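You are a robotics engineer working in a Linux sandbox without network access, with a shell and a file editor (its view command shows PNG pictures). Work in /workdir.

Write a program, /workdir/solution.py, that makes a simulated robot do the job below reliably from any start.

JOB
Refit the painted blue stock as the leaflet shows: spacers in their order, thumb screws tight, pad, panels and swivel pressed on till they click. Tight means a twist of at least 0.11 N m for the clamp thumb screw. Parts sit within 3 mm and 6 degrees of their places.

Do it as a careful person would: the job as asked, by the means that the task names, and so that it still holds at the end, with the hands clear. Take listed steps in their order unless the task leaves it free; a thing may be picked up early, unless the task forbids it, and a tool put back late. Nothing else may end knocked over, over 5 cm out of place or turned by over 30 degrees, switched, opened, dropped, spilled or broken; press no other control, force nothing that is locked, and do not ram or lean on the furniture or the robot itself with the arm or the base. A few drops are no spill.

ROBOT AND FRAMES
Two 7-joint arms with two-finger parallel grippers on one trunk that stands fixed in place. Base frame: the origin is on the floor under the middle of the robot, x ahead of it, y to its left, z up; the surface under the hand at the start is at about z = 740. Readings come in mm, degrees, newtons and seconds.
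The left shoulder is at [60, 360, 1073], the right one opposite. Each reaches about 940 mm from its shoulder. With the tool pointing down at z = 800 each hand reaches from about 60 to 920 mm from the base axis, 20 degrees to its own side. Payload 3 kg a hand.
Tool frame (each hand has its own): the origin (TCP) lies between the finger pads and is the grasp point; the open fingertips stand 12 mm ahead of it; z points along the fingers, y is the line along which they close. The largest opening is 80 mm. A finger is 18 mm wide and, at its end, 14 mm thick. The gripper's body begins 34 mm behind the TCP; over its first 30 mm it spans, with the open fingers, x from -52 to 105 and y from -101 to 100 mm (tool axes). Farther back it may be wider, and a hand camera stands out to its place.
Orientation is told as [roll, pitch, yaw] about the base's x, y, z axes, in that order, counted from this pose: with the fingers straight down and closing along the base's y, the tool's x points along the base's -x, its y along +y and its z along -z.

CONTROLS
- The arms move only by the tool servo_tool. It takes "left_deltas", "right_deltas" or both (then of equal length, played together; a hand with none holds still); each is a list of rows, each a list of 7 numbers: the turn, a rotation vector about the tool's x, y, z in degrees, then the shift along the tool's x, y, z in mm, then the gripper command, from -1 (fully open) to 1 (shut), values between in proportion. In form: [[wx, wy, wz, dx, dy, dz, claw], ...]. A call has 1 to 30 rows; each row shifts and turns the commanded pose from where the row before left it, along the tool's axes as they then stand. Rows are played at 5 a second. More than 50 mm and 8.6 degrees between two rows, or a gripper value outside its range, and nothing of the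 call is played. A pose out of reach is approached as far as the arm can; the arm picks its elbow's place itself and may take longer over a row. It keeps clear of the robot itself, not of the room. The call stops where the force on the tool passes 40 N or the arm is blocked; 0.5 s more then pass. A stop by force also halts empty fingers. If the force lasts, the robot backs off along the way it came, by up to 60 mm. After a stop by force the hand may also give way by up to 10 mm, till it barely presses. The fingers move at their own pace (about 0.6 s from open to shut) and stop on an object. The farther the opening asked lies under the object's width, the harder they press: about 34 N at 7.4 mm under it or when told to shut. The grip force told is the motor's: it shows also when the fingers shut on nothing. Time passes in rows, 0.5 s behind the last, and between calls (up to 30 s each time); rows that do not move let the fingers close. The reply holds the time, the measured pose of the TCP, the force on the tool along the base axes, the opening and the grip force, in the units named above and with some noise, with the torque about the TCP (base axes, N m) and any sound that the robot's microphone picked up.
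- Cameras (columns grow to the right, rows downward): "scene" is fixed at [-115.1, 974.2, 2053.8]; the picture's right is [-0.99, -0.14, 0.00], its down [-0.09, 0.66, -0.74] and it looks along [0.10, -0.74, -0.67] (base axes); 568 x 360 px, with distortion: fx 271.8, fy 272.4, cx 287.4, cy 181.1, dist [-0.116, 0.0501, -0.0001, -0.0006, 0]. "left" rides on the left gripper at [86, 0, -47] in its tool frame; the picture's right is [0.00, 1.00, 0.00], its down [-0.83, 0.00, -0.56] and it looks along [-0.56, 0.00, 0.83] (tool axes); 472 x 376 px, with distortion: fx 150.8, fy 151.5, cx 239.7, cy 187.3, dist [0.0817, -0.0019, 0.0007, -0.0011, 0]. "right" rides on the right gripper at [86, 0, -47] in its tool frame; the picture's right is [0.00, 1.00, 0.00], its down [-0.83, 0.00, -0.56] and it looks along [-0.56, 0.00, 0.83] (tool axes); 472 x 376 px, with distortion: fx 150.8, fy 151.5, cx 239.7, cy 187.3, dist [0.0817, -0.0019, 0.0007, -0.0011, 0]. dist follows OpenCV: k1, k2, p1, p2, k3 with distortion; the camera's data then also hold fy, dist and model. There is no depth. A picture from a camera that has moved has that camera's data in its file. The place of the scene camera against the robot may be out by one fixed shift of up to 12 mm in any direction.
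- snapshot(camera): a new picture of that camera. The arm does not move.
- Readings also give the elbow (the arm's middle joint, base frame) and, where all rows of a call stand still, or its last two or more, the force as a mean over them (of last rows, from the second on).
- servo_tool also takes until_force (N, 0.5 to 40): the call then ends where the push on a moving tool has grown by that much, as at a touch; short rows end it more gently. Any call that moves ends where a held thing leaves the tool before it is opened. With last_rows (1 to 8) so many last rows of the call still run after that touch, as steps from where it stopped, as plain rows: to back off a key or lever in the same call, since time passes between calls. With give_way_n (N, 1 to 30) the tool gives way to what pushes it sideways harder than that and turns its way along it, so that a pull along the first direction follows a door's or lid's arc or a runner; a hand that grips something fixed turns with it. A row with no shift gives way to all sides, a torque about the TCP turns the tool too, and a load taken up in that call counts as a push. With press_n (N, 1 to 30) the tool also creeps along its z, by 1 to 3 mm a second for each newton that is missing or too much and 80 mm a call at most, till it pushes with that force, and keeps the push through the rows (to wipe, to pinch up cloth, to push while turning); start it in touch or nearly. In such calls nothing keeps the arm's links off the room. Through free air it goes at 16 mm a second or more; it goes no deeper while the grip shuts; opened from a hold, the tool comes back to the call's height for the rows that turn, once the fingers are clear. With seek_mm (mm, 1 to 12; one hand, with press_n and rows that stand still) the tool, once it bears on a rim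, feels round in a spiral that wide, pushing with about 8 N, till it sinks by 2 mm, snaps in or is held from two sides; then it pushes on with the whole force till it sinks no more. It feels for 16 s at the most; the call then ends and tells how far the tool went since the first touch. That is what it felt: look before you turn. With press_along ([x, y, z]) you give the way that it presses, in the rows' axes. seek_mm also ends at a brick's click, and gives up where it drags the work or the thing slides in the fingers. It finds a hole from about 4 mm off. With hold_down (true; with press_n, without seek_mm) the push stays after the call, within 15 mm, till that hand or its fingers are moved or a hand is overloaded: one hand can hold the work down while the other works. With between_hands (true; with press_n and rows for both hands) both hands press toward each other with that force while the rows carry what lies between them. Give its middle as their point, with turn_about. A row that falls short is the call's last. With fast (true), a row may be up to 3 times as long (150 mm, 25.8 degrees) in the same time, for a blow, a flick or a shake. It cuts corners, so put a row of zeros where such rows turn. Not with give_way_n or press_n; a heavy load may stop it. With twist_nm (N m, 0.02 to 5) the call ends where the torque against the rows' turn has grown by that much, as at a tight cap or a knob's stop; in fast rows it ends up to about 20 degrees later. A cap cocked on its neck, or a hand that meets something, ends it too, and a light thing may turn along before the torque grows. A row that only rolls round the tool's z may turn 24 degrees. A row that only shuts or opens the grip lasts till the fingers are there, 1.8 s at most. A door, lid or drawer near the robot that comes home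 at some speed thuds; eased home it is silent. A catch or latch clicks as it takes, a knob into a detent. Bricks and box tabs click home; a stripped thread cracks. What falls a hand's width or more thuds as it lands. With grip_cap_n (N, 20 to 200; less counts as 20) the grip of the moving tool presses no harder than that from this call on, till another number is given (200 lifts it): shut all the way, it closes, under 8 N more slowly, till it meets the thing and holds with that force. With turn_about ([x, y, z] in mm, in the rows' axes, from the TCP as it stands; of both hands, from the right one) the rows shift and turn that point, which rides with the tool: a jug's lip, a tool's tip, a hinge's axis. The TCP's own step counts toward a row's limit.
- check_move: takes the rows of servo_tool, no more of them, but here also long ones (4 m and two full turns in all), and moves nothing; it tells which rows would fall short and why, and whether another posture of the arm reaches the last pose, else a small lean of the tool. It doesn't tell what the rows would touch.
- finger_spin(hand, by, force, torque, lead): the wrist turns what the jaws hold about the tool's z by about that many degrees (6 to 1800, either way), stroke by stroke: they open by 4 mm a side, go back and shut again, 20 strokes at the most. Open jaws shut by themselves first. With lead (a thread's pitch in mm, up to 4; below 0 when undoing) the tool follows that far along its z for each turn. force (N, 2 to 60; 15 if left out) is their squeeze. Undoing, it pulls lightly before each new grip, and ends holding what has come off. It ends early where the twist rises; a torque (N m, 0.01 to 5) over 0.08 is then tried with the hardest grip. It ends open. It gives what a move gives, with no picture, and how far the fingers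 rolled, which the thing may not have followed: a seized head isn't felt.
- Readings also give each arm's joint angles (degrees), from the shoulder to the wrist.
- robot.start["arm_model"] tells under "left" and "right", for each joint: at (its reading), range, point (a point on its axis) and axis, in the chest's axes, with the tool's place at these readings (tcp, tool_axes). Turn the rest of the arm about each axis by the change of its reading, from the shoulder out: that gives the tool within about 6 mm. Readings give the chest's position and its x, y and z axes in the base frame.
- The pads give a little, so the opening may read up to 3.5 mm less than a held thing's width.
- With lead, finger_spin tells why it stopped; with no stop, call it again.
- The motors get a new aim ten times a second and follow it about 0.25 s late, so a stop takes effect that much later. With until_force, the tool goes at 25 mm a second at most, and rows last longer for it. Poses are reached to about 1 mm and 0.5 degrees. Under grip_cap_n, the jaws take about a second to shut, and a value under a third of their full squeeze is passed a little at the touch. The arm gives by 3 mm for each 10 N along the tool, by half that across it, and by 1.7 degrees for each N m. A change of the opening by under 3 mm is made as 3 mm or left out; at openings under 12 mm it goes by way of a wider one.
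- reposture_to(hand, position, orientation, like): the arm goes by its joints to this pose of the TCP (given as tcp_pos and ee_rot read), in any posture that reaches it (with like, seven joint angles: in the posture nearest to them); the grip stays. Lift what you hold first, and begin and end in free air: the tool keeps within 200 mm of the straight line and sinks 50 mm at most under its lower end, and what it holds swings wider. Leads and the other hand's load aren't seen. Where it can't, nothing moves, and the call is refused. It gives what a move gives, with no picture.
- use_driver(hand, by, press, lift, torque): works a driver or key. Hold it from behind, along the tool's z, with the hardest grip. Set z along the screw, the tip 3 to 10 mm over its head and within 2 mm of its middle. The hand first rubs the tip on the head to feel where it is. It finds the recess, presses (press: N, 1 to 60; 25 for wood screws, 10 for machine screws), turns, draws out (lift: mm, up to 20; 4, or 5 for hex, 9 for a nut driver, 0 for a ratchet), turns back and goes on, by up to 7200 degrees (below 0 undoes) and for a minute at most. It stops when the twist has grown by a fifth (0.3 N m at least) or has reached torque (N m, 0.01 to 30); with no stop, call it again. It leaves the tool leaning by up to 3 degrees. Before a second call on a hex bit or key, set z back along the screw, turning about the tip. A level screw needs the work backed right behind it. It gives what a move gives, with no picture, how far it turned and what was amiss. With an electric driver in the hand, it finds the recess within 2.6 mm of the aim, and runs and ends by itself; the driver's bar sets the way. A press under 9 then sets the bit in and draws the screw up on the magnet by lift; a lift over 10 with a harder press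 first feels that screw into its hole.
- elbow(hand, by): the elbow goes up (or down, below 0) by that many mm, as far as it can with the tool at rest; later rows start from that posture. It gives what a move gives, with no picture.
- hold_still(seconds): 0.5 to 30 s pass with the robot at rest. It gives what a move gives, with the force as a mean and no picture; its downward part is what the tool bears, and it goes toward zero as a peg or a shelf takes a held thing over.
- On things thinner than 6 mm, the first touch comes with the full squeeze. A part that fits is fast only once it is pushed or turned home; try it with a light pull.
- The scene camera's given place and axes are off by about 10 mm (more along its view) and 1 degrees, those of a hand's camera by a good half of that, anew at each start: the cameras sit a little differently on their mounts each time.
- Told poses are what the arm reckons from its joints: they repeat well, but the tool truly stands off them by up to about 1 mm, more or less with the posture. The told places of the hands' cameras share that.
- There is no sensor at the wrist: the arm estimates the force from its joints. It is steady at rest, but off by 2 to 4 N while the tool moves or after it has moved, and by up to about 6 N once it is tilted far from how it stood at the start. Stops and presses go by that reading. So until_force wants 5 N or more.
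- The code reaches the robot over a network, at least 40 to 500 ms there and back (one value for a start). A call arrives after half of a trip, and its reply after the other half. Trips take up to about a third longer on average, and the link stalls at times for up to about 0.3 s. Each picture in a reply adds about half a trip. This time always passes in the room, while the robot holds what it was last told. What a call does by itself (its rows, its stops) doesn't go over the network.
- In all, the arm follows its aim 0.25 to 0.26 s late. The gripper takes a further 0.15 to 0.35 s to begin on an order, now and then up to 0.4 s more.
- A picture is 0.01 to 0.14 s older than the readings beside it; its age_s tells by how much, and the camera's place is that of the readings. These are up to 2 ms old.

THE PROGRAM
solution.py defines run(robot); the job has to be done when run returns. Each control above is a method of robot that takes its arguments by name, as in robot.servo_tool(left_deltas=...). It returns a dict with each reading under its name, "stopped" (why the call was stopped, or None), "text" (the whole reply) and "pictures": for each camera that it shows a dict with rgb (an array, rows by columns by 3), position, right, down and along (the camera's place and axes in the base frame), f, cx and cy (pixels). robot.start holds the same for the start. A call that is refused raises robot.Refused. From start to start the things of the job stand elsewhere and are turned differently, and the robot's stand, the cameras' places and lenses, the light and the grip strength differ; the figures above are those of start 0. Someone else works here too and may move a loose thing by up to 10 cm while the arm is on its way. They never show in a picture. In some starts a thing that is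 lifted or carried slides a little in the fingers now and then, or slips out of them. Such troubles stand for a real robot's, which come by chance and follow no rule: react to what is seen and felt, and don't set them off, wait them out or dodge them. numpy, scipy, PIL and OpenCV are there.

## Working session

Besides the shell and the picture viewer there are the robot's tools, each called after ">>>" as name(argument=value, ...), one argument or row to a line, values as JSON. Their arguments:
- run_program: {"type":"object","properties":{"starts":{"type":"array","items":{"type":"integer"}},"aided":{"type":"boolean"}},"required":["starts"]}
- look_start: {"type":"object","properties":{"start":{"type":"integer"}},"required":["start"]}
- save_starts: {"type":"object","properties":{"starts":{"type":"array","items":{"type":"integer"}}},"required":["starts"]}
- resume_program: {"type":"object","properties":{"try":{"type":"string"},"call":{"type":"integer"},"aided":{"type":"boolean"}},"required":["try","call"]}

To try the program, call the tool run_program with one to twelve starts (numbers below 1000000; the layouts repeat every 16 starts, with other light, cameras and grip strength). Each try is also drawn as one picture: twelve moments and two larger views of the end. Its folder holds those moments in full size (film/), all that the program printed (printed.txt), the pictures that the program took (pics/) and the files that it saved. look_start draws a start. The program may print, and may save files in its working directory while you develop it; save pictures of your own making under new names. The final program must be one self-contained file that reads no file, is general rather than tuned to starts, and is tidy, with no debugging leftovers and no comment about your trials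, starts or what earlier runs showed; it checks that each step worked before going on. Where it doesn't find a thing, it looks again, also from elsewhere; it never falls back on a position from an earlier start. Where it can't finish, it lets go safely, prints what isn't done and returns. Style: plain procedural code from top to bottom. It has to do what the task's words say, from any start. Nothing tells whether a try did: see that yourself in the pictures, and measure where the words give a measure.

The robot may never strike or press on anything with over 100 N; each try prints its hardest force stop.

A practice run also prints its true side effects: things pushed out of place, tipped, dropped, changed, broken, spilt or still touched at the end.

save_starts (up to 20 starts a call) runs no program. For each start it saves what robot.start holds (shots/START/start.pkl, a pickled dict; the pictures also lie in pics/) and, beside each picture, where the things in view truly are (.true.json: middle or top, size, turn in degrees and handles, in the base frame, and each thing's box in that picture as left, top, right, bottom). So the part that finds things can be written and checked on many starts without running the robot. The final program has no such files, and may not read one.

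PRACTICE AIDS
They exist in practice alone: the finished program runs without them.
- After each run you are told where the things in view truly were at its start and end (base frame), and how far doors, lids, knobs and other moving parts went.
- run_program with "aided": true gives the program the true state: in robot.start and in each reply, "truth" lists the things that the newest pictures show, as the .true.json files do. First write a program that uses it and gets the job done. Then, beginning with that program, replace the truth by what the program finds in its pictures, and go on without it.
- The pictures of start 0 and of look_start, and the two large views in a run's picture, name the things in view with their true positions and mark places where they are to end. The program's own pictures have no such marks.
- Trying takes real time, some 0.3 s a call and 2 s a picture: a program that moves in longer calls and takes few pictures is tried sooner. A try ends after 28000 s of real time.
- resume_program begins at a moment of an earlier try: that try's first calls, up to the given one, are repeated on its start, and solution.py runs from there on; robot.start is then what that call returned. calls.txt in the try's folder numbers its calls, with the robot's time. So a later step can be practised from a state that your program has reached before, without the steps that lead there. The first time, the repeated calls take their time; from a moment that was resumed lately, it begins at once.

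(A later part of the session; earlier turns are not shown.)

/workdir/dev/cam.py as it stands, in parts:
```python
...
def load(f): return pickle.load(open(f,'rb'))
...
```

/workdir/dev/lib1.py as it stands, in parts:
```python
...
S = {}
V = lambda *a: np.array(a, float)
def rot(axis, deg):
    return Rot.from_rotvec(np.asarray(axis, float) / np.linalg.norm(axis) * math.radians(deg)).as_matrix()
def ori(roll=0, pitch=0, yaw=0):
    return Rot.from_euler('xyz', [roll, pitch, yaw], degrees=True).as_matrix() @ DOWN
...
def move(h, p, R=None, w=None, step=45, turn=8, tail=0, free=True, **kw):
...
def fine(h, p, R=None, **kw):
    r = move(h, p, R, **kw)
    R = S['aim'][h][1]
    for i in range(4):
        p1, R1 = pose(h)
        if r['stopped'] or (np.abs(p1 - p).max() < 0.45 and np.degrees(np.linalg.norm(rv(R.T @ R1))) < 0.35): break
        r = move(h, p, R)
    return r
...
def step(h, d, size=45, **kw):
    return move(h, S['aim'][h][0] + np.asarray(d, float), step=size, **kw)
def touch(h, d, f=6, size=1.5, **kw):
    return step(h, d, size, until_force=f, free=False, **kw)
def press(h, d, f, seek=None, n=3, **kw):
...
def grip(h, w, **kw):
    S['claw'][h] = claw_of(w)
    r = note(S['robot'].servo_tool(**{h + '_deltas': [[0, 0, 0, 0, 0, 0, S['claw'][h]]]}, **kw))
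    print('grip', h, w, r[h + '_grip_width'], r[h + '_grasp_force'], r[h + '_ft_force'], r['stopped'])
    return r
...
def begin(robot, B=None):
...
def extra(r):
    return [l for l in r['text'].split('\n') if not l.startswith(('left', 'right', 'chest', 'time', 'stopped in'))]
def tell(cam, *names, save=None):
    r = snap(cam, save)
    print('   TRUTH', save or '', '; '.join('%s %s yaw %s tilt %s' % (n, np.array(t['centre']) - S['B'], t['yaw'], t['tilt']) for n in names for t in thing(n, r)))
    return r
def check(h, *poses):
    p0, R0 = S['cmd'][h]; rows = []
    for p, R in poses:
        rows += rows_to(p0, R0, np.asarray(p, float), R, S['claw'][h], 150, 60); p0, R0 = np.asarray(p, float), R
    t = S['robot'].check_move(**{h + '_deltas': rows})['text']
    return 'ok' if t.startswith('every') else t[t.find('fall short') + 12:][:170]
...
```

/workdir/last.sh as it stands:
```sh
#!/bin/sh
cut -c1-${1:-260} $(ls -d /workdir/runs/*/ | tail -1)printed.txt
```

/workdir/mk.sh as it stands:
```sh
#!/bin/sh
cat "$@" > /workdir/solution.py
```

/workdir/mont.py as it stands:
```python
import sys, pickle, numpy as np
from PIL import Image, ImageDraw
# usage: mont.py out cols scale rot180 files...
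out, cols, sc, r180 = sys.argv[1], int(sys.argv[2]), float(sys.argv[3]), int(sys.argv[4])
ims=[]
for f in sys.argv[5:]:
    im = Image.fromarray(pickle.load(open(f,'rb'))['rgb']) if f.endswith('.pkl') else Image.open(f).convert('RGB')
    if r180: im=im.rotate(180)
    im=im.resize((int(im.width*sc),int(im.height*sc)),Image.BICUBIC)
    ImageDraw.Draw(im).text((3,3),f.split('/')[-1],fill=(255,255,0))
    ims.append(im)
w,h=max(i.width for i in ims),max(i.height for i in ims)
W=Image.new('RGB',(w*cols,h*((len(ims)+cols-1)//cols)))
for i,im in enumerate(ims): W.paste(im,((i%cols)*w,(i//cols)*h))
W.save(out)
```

```bash
cd /workdir; python3 - <<'EOF'
from PIL import Image
fs=['04_225s','05_238s','06_265s','07_279s']
ims=[Image.open(f'runs/025_start5/film/{f}.png').convert('RGB') for f in fs]
print(ims[0].size)
w,h=ims[0].size
W=Image.new('RGB',(1400,1000))
for i,im in enumerate(ims):
    c=im.crop((int(w*0.1),int(h*0.35),int(w*0.45),int(h*0.75))).resize((700,500),Image.BICUBIC)
    W.paste(c,((i%2)*700,(i//2)*500))
W.save('v/m.png')
EOF
```

```text
(640, 400)
```

View /workdir/v/m.png

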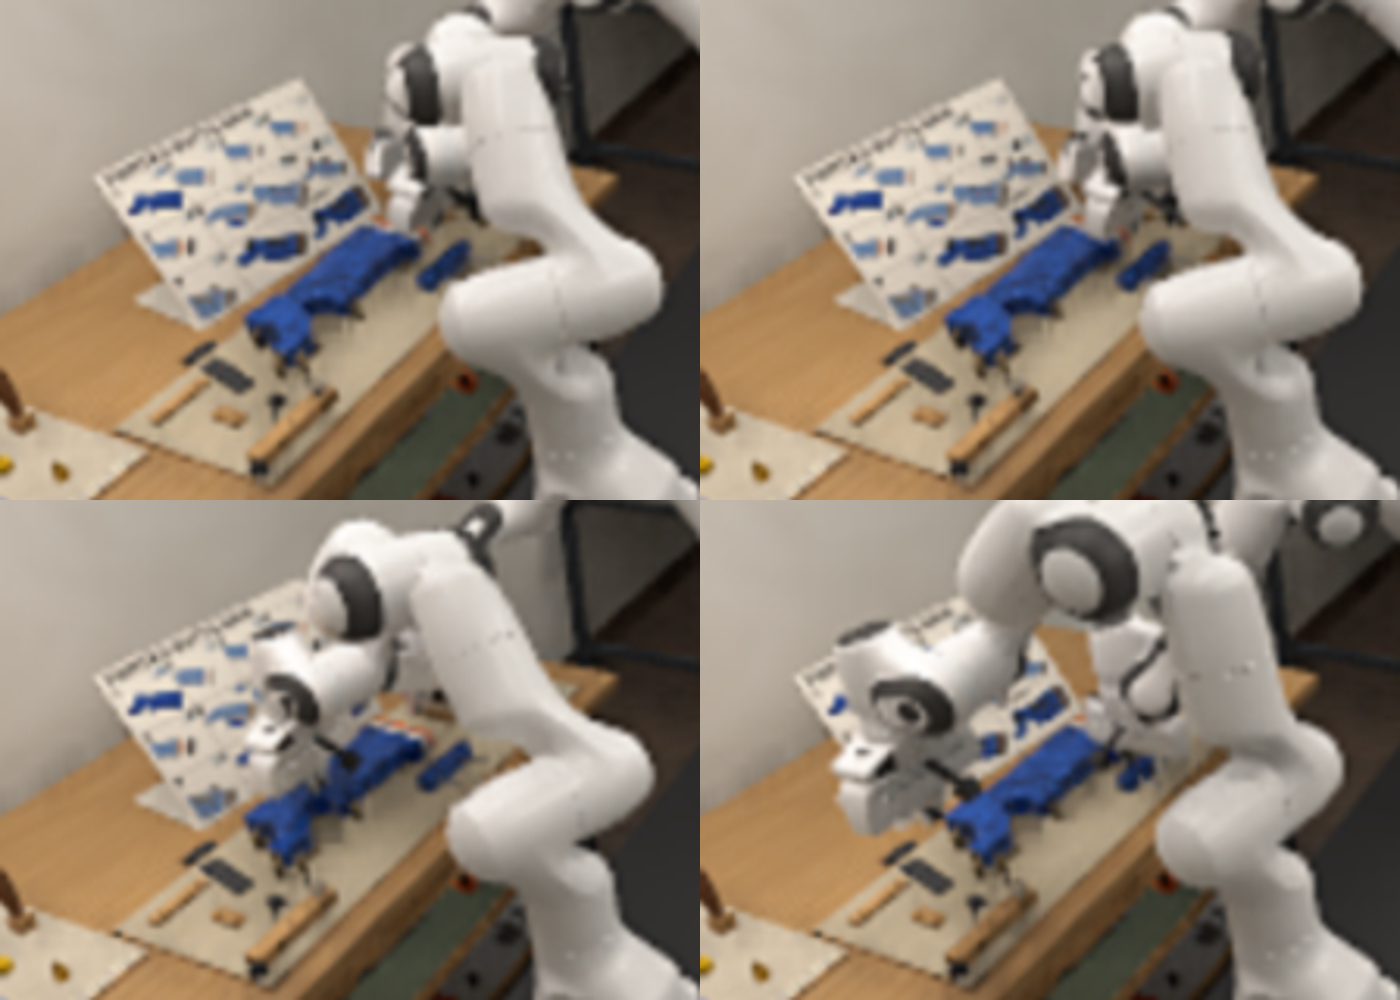

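```bash
cd /workdir; sed -i "s/if not l.startswith(('left', 'right', 'chest', 'time', 'stopped in'))/if not l.startswith(('left', 'right', 'chest', 'time', 'stopped in', 'stops so'))/" dev/lib1.py
cat > dev/e11.py <<'EOF'
def run(robot):
    B = begin(robot, [630, 70, 0])
    h, o = 'right', 'left'
    move(o, B + [-60, 330, 1000], ori())
    c = V(523, -3, 771); a = math.radians(88)
    n = V(-math.sin(a), math.cos(a), 0)
    g = c - 23.5 * n + [0, 0, 4]
    yaw = -92
    move(h, V(560, -100, 950), ori(), w=50)
    move(h, g + [0, 0, 80], ori(0, 0, yaw))
    tell(h, 'cheek', 'butt stock', save='c0')
    fine(h, g)
    grip(h, 0)
    tell(h, 'cheek', save='c1')
    step(h, [0, 0, 20], 5); step(h, [0, 0, 60])
    tell(h, 'cheek', save='c2')
    T = V(676, 143, 0) - [46, 72.5, 0]
    mouth = T + [0.3, -3.35, 785]
    p = mouth - [63 + 6, 0, -4]
    move(h, p + [0, 0, 60], ori(0, 0, 0)); move(h, p + [0, 0, 60], ori(0, 0, 90))
    fine(h, p)
    tell(h, 'cheek', 'butt stock', save='c3')
    print(S['last']['right_joint angles'])
    for off in ((0, 0), (1, 0), (-1, 0), (0, 1), (0, -1), (2, 0), (-2, 0), (0, 2), (0, -2), (3, 0), (-3, 0)):
        print('OFF', off)
        fine(h, p + [2, off[0], off[1]])
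        touch(h, [12, 0, 0], 6)
        tell(h, 'cheek', 'butt stock')
        move(h, p + [0, off[0], off[1]], step=3)
EOF
./mk.sh dev/lib1.py dev/e11.py
```

```text
(no output)
```

>>> run_program(
  starts=[5],
  aided=true,
)

```text
start 5: the program ran to its end; ended at 84 s after 78 calls; force stops 0; side effects: painted cheek is still touched; picture: runs/026_start5/film.png
truly, at the start (base frame, mm): white butt spacer middle [685.0, -264.0, 771.0], turned 0.0 degrees; grey butt spacer middle [685.0, -159.0, 771.0], turned 0.0 degrees; orange butt spacer middle [685.0, -212.0, 771.0], turned 0.0 degrees; blue cheek rest middle [523.0, -3.0, 771.0], turned 88.0 degrees; black recoil pad middle [685.0, -318.0, 771.0], turned 0.0 degrees; clamp thumb screw middle [492.0, 499.0, 766.0], turned -131.0 degrees; clamp thumb screw middle [573.0, 384.0, 762.0], turned -104.0 degrees; carbon side panel middle [697.0, 355.0, 760.0], turned 167.0 degrees; rubber grip panel middle [795.0, 322.0, 750.0], turned -1.0 degrees; push button swivel middle [519.0, 345.0, 784.0], turned 0.0 degrees; blue butt stock middle [676.0, 143.0, 785.0], turned -90.0 degrees; beige work board middle [630.0, 70.0, 764.0], turned -90.0 degrees; brass rod guide middle [765.0, 595.0, 767.0], turned -90.0 degrees; wooden rod handle middle [910.0, 545.0, 811.0], turned -90.0 degrees
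truly, at the end (base frame, mm): grey butt spacer middle [685.0, -159.0, 771.0], turned 0.0 degrees; orange butt spacer middle [685.0, -212.0, 771.0], turned 0.0 degrees; blue cheek rest middle [585.0, 64.0, 786.0], turned -90.0 degrees; clamp thumb screw middle [492.0, 499.0, 766.0], turned -131.0 degrees; clamp thumb screw middle [573.0, 384.0, 762.0], turned -104.0 degrees; carbon side panel middle [697.0, 355.0, 760.0], turned 167.0 degrees; rubber grip panel middle [795.0, 322.0, 750.0], turned -1.0 degrees; push button swivel middle [519.0, 345.0, 784.0], turned 0.0 degrees; beige work board middle [630.0, 70.0, 764.0], turned -90.0 degrees; blue butt stock middle [678.0, 144.0, 785.0], turned -90.0 degrees; stock leaflet middle [926.0, 48.0, 873.0], turned -97.0 degrees; brass rod guide middle [765.0, 595.0, 767.0], turned -90.0 degrees; wooden rod handle middle [910.0, 545.0, 811.0], turned -90.0 degrees; patch tin middle [765.0, 690.0, 767.0], turned -90.0 degrees; yellow spout cap middle [860.0, 615.0, 772.0], turned -90.0 degrees; big lens cover middle [649.0, -94.0, 396.0], turned 0.0 degrees
0.0 tilt 0
[34.5, 42.4, 6.4, 100.5, -7.3, 37.6, -45.2]
OFF (0, 0)
move right to [-54.7  -2.8 789. ] at [-54.2  -3.2 788.9] rot [ 0.   0.1 -0.1] F [0.2, 1.8, -2.4] w 30.6 
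   TRUTH  cheek [-31.  -3. 785.] yaw -90.0 tilt 0; butt stock [ 46.  72. 785.] yaw -90.0 tilt 0
OFF (1, 0)
move right to [-54.7  -1.8 789. ] at [-55.5  -1.9 789. ] rot [ 0.  -0.1  0.1] F [-1.3, 0.4, -3.4] w 30.6 
   TRUTH  cheek [-32.  -2. 785.] yaw -90.0 tilt 0; butt stock [ 47.  72. 785.] yaw -90.0 tilt 0
OFF (-1, 0)
move right to [-54.7  -3.8 789. ] at [-53.9  -3.9 789.3] rot [-0.1  0.2 -0. ] F [-1.0, 0.9, -4.4] w 30.6 
   TRUTH  cheek [-30.  -4. 785.] yaw -90.0 tilt 0; butt stock [ 46.  71. 785.] yaw -90.0 tilt 0
OFF (0, 1)
move right to [-54.7  -2.8 790. ] at [-55.1  -2.9 789. ] rot [-0.1  0.   0. ] F [-0.4, 0.2, -4.5] w 30.6 
   TRUTH  cheek [-32.  -3. 786.] yaw -90.0 tilt 0; butt stock [ 47.  72. 785.] yaw -90.0 tilt 0
OFF (0, -1)
move right to [-54.7  -2.8 788. ] at [-54.1  -2.4 788. ] rot [0.2 0.  0.1] F [-1.5, 0.5, -0.2] w 30.6 
   TRUTH  cheek [-31.  -3. 785.] yaw -90.0 tilt 0; butt stock [ 45.  72. 785.] yaw -91.0 tilt 0
OFF (2, 0)
move right to [-54.7  -0.8 789. ] at [-54.9  -0.7 788.5] rot [-0.  -0.2  0. ] F [-0.8, 0.9, -2.7] w 30.6 
   TRUTH  cheek [-31.  -1. 785.] yaw -90.0 tilt 0; butt stock [ 47.  73. 785.] yaw -90.0 tilt 0
OFF (-2, 0)
move right to [-54.7  -4.8 789. ] at [-61.9  -4.4 789. ] rot [-0.1  0.1 -0.1] F [-2.3, -0.1, -1.4] w 30.6 row 6 (right hand): TOUCH
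   TRUTH  cheek [-39.  -4. 785.] yaw -90.0 tilt 0; butt stock [ 47.  73. 785.] yaw -90.0 tilt 0
OFF (0, 2)
move right to [-54.7  -2.8 791. ] at [-61.8  -2.5 790.8] rot [-0.1  0.2 -0. ] F [-1.4, 0.0, -1.1] w 30.6 row 7 (right hand): TOUCH
   TRUTH  cheek [-38.  -3. 788.] yaw -90.0 tilt 0; butt stock [ 48.  74. 785.] yaw -90.0 tilt 0
OFF (0, -2)
move right to [-54.7  -2.8 787. ] at [-61.3  -2.3 786.9] rot [-0.1  0.1 -0. ] F [-1.0, 0.5, -1.2] w 30.6 row 6 (right hand): TOUCH
   TRUTH  cheek [-38.  -2. 783.] yaw -90.0 tilt 0; butt stock [ 48.  74. 785.] yaw -90.0 tilt 0
OFF (3, 0)
move right to [-54.7   0.2 789. ] at [-54.6  -0.4 788.6] rot [-0.  -0.1  0. ] F [0.3, 1.2, -3.0] w 30.6 
   TRUTH  cheek [-31.   0. 785.] yaw -90.0 tilt 0; butt stock [ 48.  74. 785.] yaw -90.0 tilt 0
OFF (-3, 0)
move right to [-54.7  -5.8 789. ] at [-61.7  -5.6 788.4] rot [-0.1  0.2 -0.1] F [-2.4, -0.9, -0.4] w 30.6 row 6 (right hand): TOUCH
   TRUTH  cheek [-38.  -6. 785.] yaw -90.0 tilt 0; butt stock [ 48.  74. 785.] yaw -90.0 tilt 0
```

```bash
cd /workdir; python3 - <<'EOF'
s=open('dev/e11.py').read()
i=s.index("    for off in")
s=s[:i]+'''    fine(h, p + [2, 0, 0])
    touch(h, [12, 0, 0], 6)
    touch(h, [40, 0, 0], 6, 3)
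    tell(h, 'cheek', 'butt stock', save='c4')
    step(h, [-3, 0, 0], w=36, tail=3)
    step(h, [0, 0, 50], 10)
    tell(h, 'cheek', 'butt stock', save='c5')
    q = mouth + [-85, 0, 8]
    move(h, q + [0, 0, 50], w=0); fine(h, q)
    touch(h, [50, 0, 0], 9, 3)
    tell(h, 'cheek', 'butt stock', 'work board', save='c6')
    press(h, X, 13)
    tell(h, 'cheek', 'butt stock', 'work board')
    step(h, [-15, 0, 0]); step(h, [0, 0, 80])
    tell(h, 'cheek', 'butt stock', 'work board', save='c7')
    move(h, B + [-100, -250, 900], ori())
    h, o = 'left', 'right'
    az = math.radians(166); d = V(math.cos(az) * math.cos(0.42), math.sin(az) * math.cos(0.42), -math.sin(0.42))
    k = V(573, 384, 762) - 12.5 * d
    move(h, k + [0, 0, 120], ori(0, 0, -90), w=40); move(h, k + [0, 0, 80], ori(0, 0, 166))
    print(S['last']['left_joint angles'])
    tell(h, 'screw', save='s0')
    fine(h, k + [0, 0, 1])
    grip(h, 0)
    tell(h, 'screw', save='s1')
    step(h, [0, 0, 20], 5); step(h, [0, 0, 100])
    tell(h, 'screw', save='s2')
    RI = rot(Y, -66) @ ori(0, 0, 180)
    hole = V(677, 143, 0) - [46, 72.5, 0] + [19.3, 35.8, 804]
    print(check(h, (hole + [-30, 100, 120], RI), (hole + [0, 0, 31 + 5], RI)))
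    move(h, hole + [-30, 100, 120], RI)
    move(h, hole + [0, 0, 70], RI)
    print(S['last']['left_joint angles'])
    tell(h, 'screw', 'butt stock', save='s3')
    fine(h, hole + [0, 0, 36], RI)
    tell(h, 'screw', 'butt stock', save='s4')
    move(o, hole + [-10, -200, 70], rot(X, 15) @ ori(0, 0, 90), w=80)
    tell(o, 'screw', save='s5')
'''
open('dev/e12.py','w').write(s)
EOF
./mk.sh dev/lib1.py dev/e12.py
```

```text
(no output)
```

>>> run_program(
  starts=[5],
  aided=true,
)

```text
start 5: the program ran to its end; ended at 68 s after 57 calls; force stops 0; side effects: none; picture: runs/027_start5/film.png
truly, at the start (base frame, mm): white butt spacer middle [685.0, -264.0, 771.0], turned 0.0 degrees; grey butt spacer middle [685.0, -159.0, 771.0], turned 0.0 degrees; orange butt spacer middle [685.0, -212.0, 771.0], turned 0.0 degrees; blue cheek rest middle [523.0, -3.0, 771.0], turned 88.0 degrees; black recoil pad middle [685.0, -318.0, 771.0], turned 0.0 degrees; clamp thumb screw middle [492.0, 499.0, 766.0], turned -131.0 degrees; clamp thumb screw middle [573.0, 384.0, 762.0], turned -104.0 degrees; carbon side panel middle [697.0, 355.0, 760.0], turned 167.0 degrees; rubber grip panel middle [795.0, 322.0, 750.0], turned -1.0 degrees; push button swivel middle [519.0, 345.0, 784.0], turned 0.0 degrees; blue butt stock middle [676.0, 143.0, 785.0], turned -90.0 degrees; beige work board middle [630.0, 70.0, 764.0], turned -90.0 degrees; brass rod guide middle [765.0, 595.0, 767.0], turned -90.0 degrees; wooden rod handle middle [910.0, 545.0, 811.0], turned -90.0 degrees
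truly, at the end (base frame, mm): white butt spacer middle [685.0, -264.0, 771.0], turned 0.0 degrees; grey butt spacer middle [685.0, -159.0, 771.0], turned 0.0 degrees; orange butt spacer middle [685.0, -212.0, 771.0], turned 0.0 degrees; blue cheek rest middle [630.0, 69.0, 784.0], turned -92.0 degrees; black recoil pad middle [685.0, -318.0, 771.0], turned 0.0 degrees; clamp thumb screw middle [492.0, 499.0, 766.0], turned -131.0 degrees; clamp thumb screw middle [553.0, 393.0, 765.0], turned 35.0 degrees; carbon side panel middle [697.0, 355.0, 760.0], turned 167.0 degrees; rubber grip panel middle [795.0, 322.0, 750.0], turned -1.0 degrees; blue butt stock middle [679.0, 142.0, 785.0], turned -91.0 degrees; beige work board middle [630.0, 70.0, 764.0], turned -90.0 degrees; stock leaflet middle [926.0, 48.0, 873.0], turned -97.0 degrees
   TRUTH c0 cheek [-107.  -73.  771.] yaw 88.0 tilt 0; butt stock [ 46.  73. 785.] yaw -90.0 tilt 0
grip right 0 30.6 37.9 [-0.5, -0.4, 1.0] None
   TRUTH c1 cheek [-108.  -73.  771.] yaw 88.0 tilt 0
   TRUTH c2 cheek [-108.  -72.  851.] yaw 88.0 tilt 0
   TRUTH c3 cheek [-45.  -3. 785.] yaw -90.0 tilt 1; butt stock [ 46.  73. 785.] yaw -90.0 tilt 0
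[34.6, 42.2, 6.2, 100.9, -6.9, 37.1, -45.4]
move right to [-54.7  -2.8 789. ] at [-55.1  -2.7 788.7] rot [-0.2  0.2 -0.3] F [-0.9, 0.1, -3.6] w 30.6 
move right to [-14.7  -2.8 789. ] at [-35.   -2.4 788.4] rot [-0.2  0.2 -0.2] F [0.7, 1.9, -2.4] w 30.6 row 9 (right hand): TOUCH
   TRUTH c4 cheek [-12.  -2. 785.] yaw -90.0 tilt 0; butt stock [ 48.  73. 785.] yaw -90.0 tilt 0
   TRUTH c5 cheek [-13.  -2. 784.] yaw -90.0 tilt 3; butt stock [ 49.  73. 785.] yaw -91.0 tilt 0
move right to [-34.7  -2.8 793. ] at [-58.   -2.7 793.3] rot [ 0.  -0.1  0.2] F [-0.1, -1.7, 0.5] w 0.0 row 11 (right hand): TOUCH
   TRUTH c6 cheek [ -3.  -2. 784.] yaw -90.0 tilt 2; butt stock [ 49.  73. 785.] yaw -91.0 tilt 0; work board [  0.   0. 764.] yaw -90.0 tilt 0
press right 13 None at [-51.3  -0.7 793.9] moved [6.7 2.  0.6] rot [-0.   0.1  0.3] F [-12.1, -0.3, 3.2] w 0.0 t 37.4 None
   TRUTH  cheek [  0.  -1. 784.] yaw -92.0 tilt 1; butt stock [ 49.  72. 785.] yaw -91.0 tilt 0; work board [  0.   0. 764.] yaw -90.0 tilt 0
move right to [-66.3  -0.7 793.9] at [-61.8  -3.  793.5] rot [ 0.  -0.2  0.1] F [1.0, -0.8, -1.5] w 0.0 
   TRUTH c7 cheek [  0.  -1. 784.] yaw -92.0 tilt 1; butt stock [ 49.  72. 785.] yaw -91.0 tilt 0; work board [  0.   0. 764.] yaw -90.0 tilt 0
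[-20.5, 18.8, 17.2, 132.6, -11.5, 29.6, -188.1]
   TRUTH s0 screw [-138.  429.  766.] yaw -131.0 tilt 90; screw [-57. 314. 762.] yaw -104.0 tilt 66
grip left 0 0.0 29.4 [-0.6, -0.5, 1.4] None
   TRUTH s1 screw [-138.  429.  766.] yaw -131.0 tilt 90; screw [-76. 323. 765.] yaw 32.0 tilt 90
   TRUTH s2 screw [-138.  429.  766.] yaw -131.0 tilt 90; screw [-77. 323. 765.] yaw 35.0 tilt 90
ok
[-30.2, 46.9, 58.1, 126.2, -147.2, 60.5, -49.8]
   TRUTH s3 screw [-138.  429.  766.] yaw -131.0 tilt 90; screw [-77. 323. 765.] yaw 35.0 tilt 90; butt stock [ 49.  72. 785.] yaw -91.0 tilt 0
   TRUTH s4 screw [-138.  429.  766.] yaw -131.0 tilt 90; screw [-77. 323. 765.] yaw 35.0 tilt 90; butt stock [ 49.  72. 785.] yaw -91.0 tilt 0
   TRUTH s5 screw [-138.  429.  766.] yaw -131.0 tilt 90; screw [-77. 323. 765.] yaw 35.0 tilt 90
```

```bash
cd /workdir; ./last.sh 220; d=$(ls -d runs/*/ | tail -1); tail -2 $d/calls.txt; python3 mont.py v/m.png 3 1 1 $d/c4.pkl $d/c6.pkl $d/c7.pkl $d/s[0-5].pkl
```

```text
   TRUTH c0 cheek [-107.  -73.  771.] yaw 88.0 tilt 0; butt stock [ 46.  73. 785.] yaw -90.0 tilt 0
grip right 0 30.6 37.9 [-0.5, -0.4, 1.0] None
   TRUTH c1 cheek [-108.  -73.  771.] yaw 88.0 tilt 0
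   TRUTH c2 cheek [-108.  -72.  851.] yaw 88.0 tilt 0
   TRUTH c3 cheek [-45.  -3. 785.] yaw -90.0 tilt 1; butt stock [ 46.  73. 785.] yaw -90.0 tilt 0
[34.6, 42.2, 6.2, 100.9, -6.9, 37.1, -45.4]
move right to [-54.7  -2.8 789. ] at [-55.1  -2.7 788.7] rot [-0.2  0.2 -0.3] F [-0.9, 0.1, -3.6] w 30.6 
move right to [-14.7  -2.8 789. ] at [-35.   -2.4 788.4] rot [-0.2  0.2 -0.2] F [0.7, 1.9, -2.4] w 30.6 row 9 (right hand): TOUCH
   TRUTH c4 cheek [-12.  -2. 785.] yaw -90.0 tilt 0; butt stock [ 48.  73. 785.] yaw -90.0 tilt 0
   TRUTH c5 cheek [-13.  -2. 784.] yaw -90.0 tilt 3; butt stock [ 49.  73. 785.] yaw -91.0 tilt 0
move right to [-34.7  -2.8 793. ] at [-58.   -2.7 793.3] rot [ 0.  -0.1  0.2] F [-0.1, -1.7, 0.5] w 0.0 row 11 (right hand): TOUCH
   TRUTH c6 cheek [ -3.  -2. 784.] yaw -90.0 tilt 2; butt stock [ 49.  73. 785.] yaw -91.0 tilt 0; work board [  0.   0. 764.] yaw -90.0 tilt 0
press right 13 None at [-51.3  -0.7 793.9] moved [6.7 2.  0.6] rot [-0.   0.1  0.3] F [-12.1, -0.3, 3.2] w 0.0 t 37.4 None
   TRUTH  cheek [  0.  -1. 784.] yaw -92.0 tilt 1; butt stock [ 49.  72. 785.] yaw -91.0 tilt 0; work board [  0.   0. 764.] yaw -90.0 tilt 0
move right to [-66.3  -0.7 793.9] at [-61.8  -3.  793.5] rot [ 0.  -0.2  0.1] F [1.0, -0.8, -1.5] w 0.0 
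   TRUTH c7 cheek [  0.  -1. 784.] yaw -92.0 tilt 1; butt stock [ 49.  72. 785.] yaw -91.0 tilt 0; work board [  0.   0. 764.] yaw -90.0 tilt 0
[-20.5, 18.8, 17.2, 132.6, -11.5, 29.6, -188.1]
   TRUTH s0 screw [-138.  429.  766.] yaw -131.0 tilt 90; screw [-57. 314. 762.] yaw -104.0 tilt 66
grip left 0 0.0 29.4 [-0.6, -0.5, 1.4] None
   TRUTH s1 screw [-138.  429.  766.] yaw -131.0 tilt 90; screw [-76. 323. 765.] yaw 32.0 tilt 90
   TRUTH s2 screw [-138.  429.  766.] yaw -131.0 tilt 90; screw [-77. 323. 765.] yaw 35.0 tilt 90
ok
[-30.2, 46.9, 58.1, 126.2, -147.2, 60.5, -49.8]
   TRUTH s3 screw [-138.  429.  766.] yaw -131.0 tilt 90; screw [-77. 323. 765.] yaw 35.0 tilt 90; butt stock [ 49.  72. 785.] yaw -91.0 tilt 0
   TRUTH s4 screw [-138.  429.  766.] yaw -131.0 tilt 90; screw [-77. 323. 765.] yaw 35.0 tilt 90; butt stock [ 49.  72. 785.] yaw -91.0 tilt 0
   TRUTH s5 screw [-138.  429.  766.] yaw -131.0 tilt 90; screw [-77. 323. 765.] yaw 35.0 tilt 90
56 67.5 s servo_tool
57 67.6 s snapshot
```

View /workdir/v/m.png

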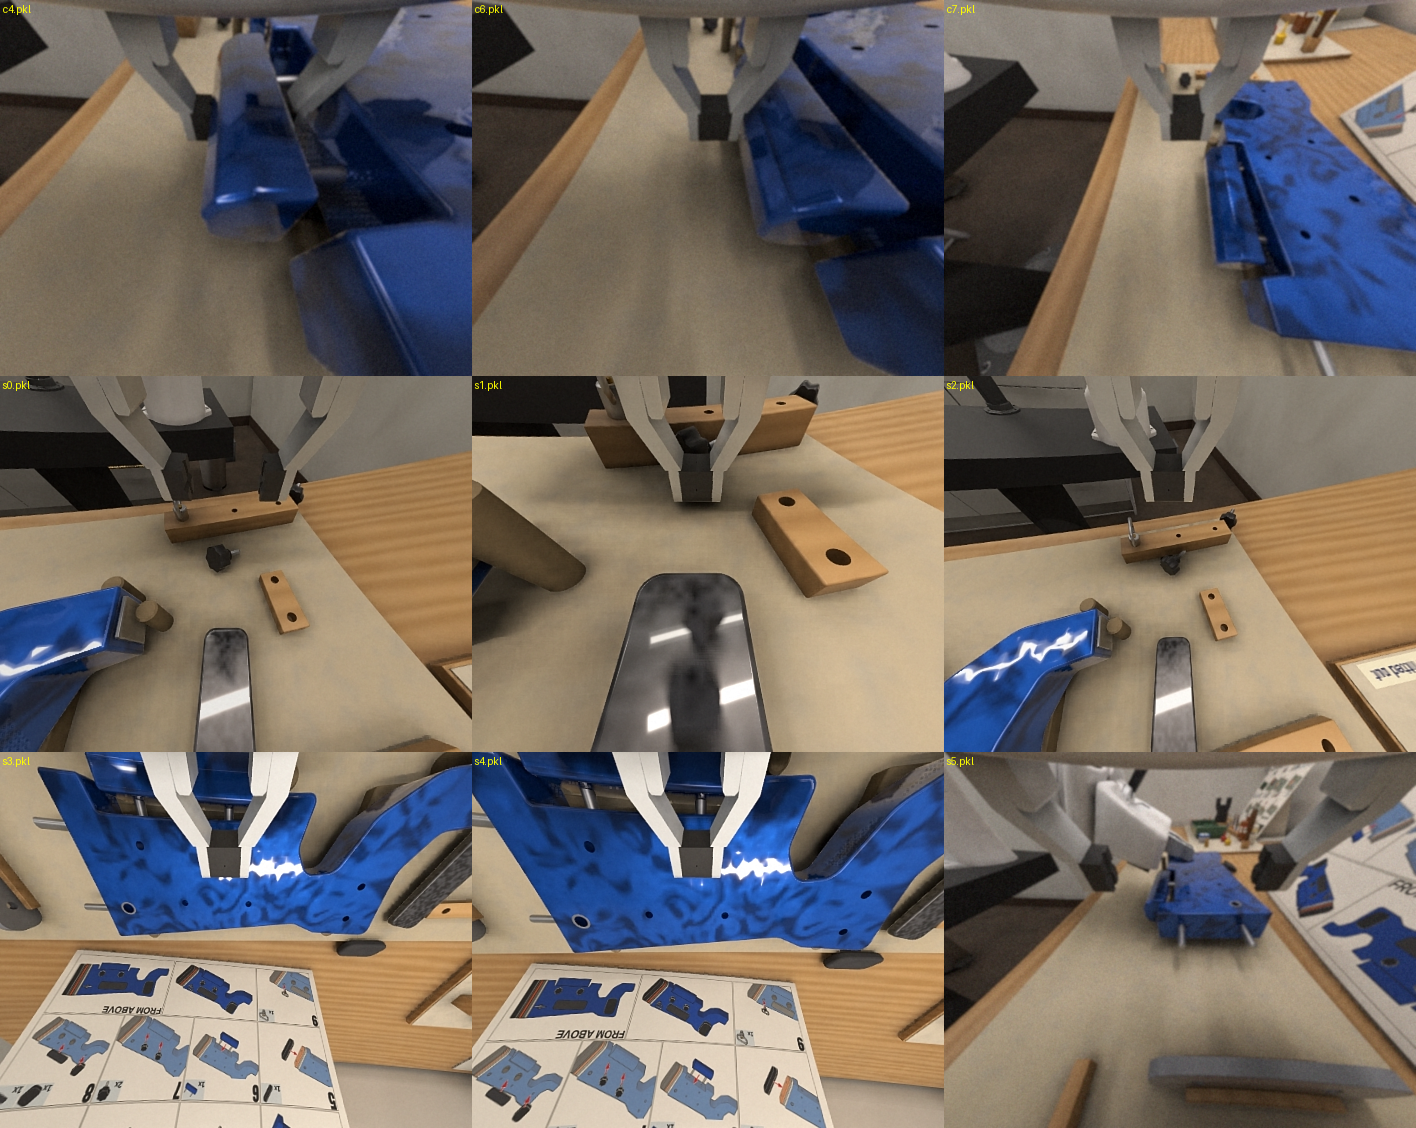

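```bash
cd /workdir; python3 mont.py v/m.png 4 0.75 1 runs/003_start5/pics/0{03,06,08,10,12,14,16,19,21,23,25,27,30}_left.png
```

```text
(no output)
```

View /workdir/v/m.png

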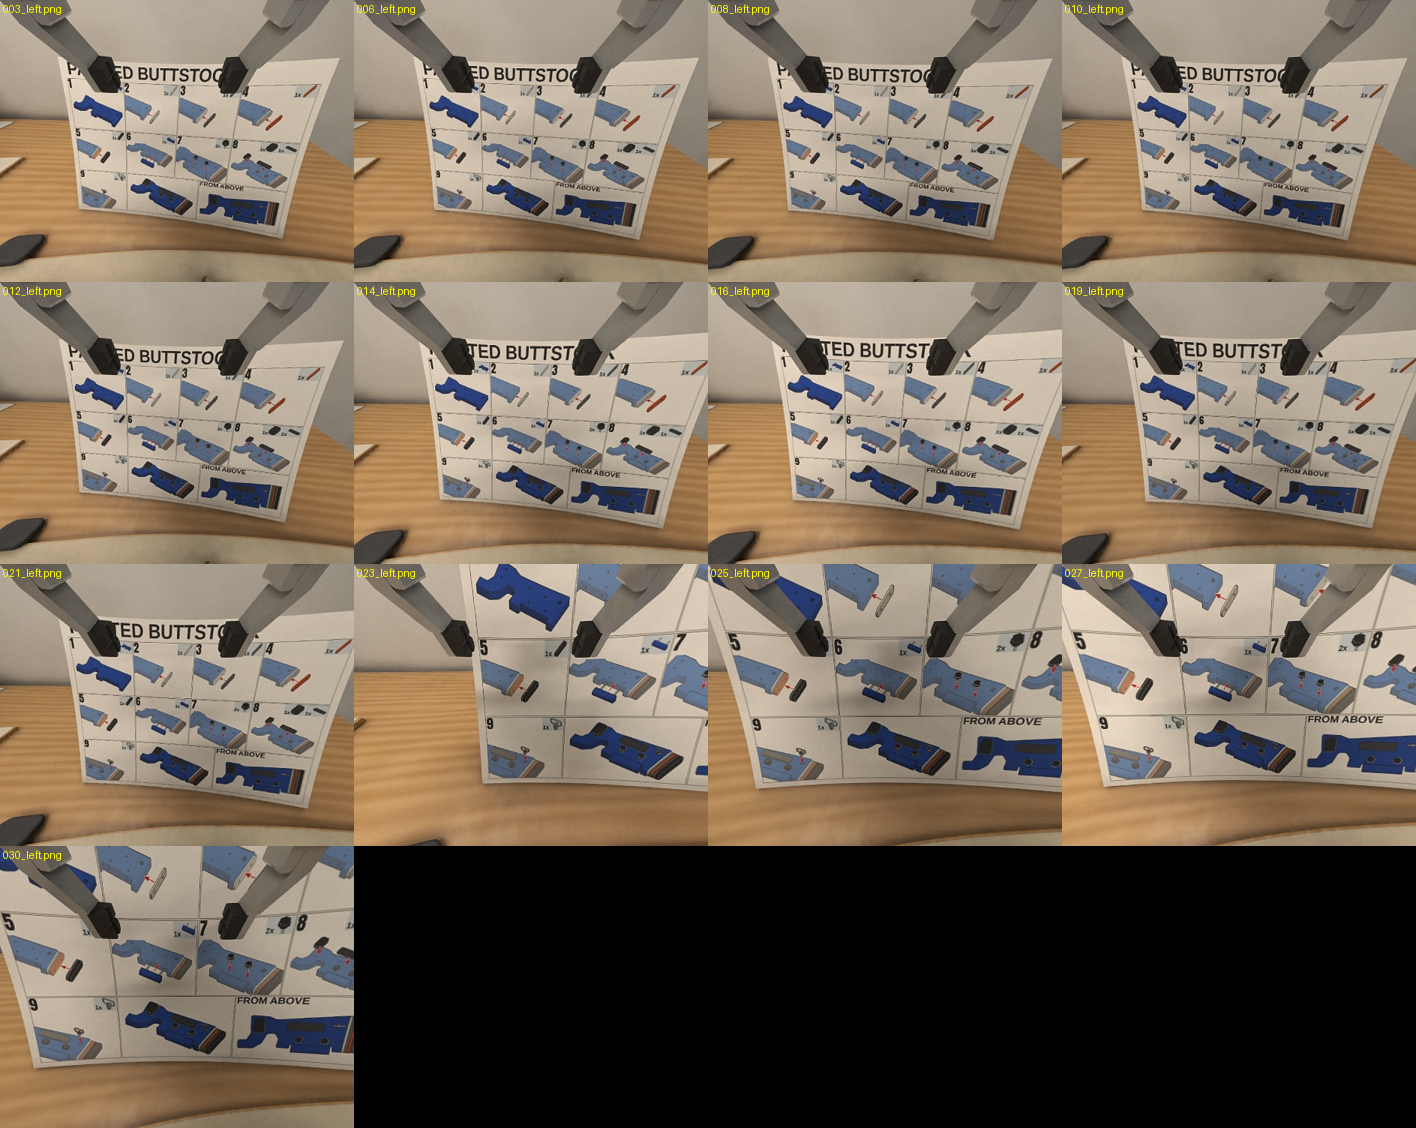

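```bash
cd /workdir; python3 - <<'EOF'
from PIL import Image
import pickle, numpy as np
g=lambda im: Image.fromarray((255*(np.asarray(im)/255.)**0.6).astype(np.uint8))
a=Image.open('runs/003_start5/pics/030_left.png').convert('RGB').rotate(180)
b=Image.fromarray(pickle.load(open('runs/027_start5/s4.pkl','rb'))['rgb'])
W=Image.new('RGB',(1440,1150))
W.paste(g(a.crop((150,190,472,295))).resize((1440,470),Image.LANCZOS),(0,0))
W.paste(g(b.crop((260,90,450,180))).resize((1440,680),Image.LANCZOS),(0,470))
W.save('v/m.png')
EOF
```

```text
(no output)
```

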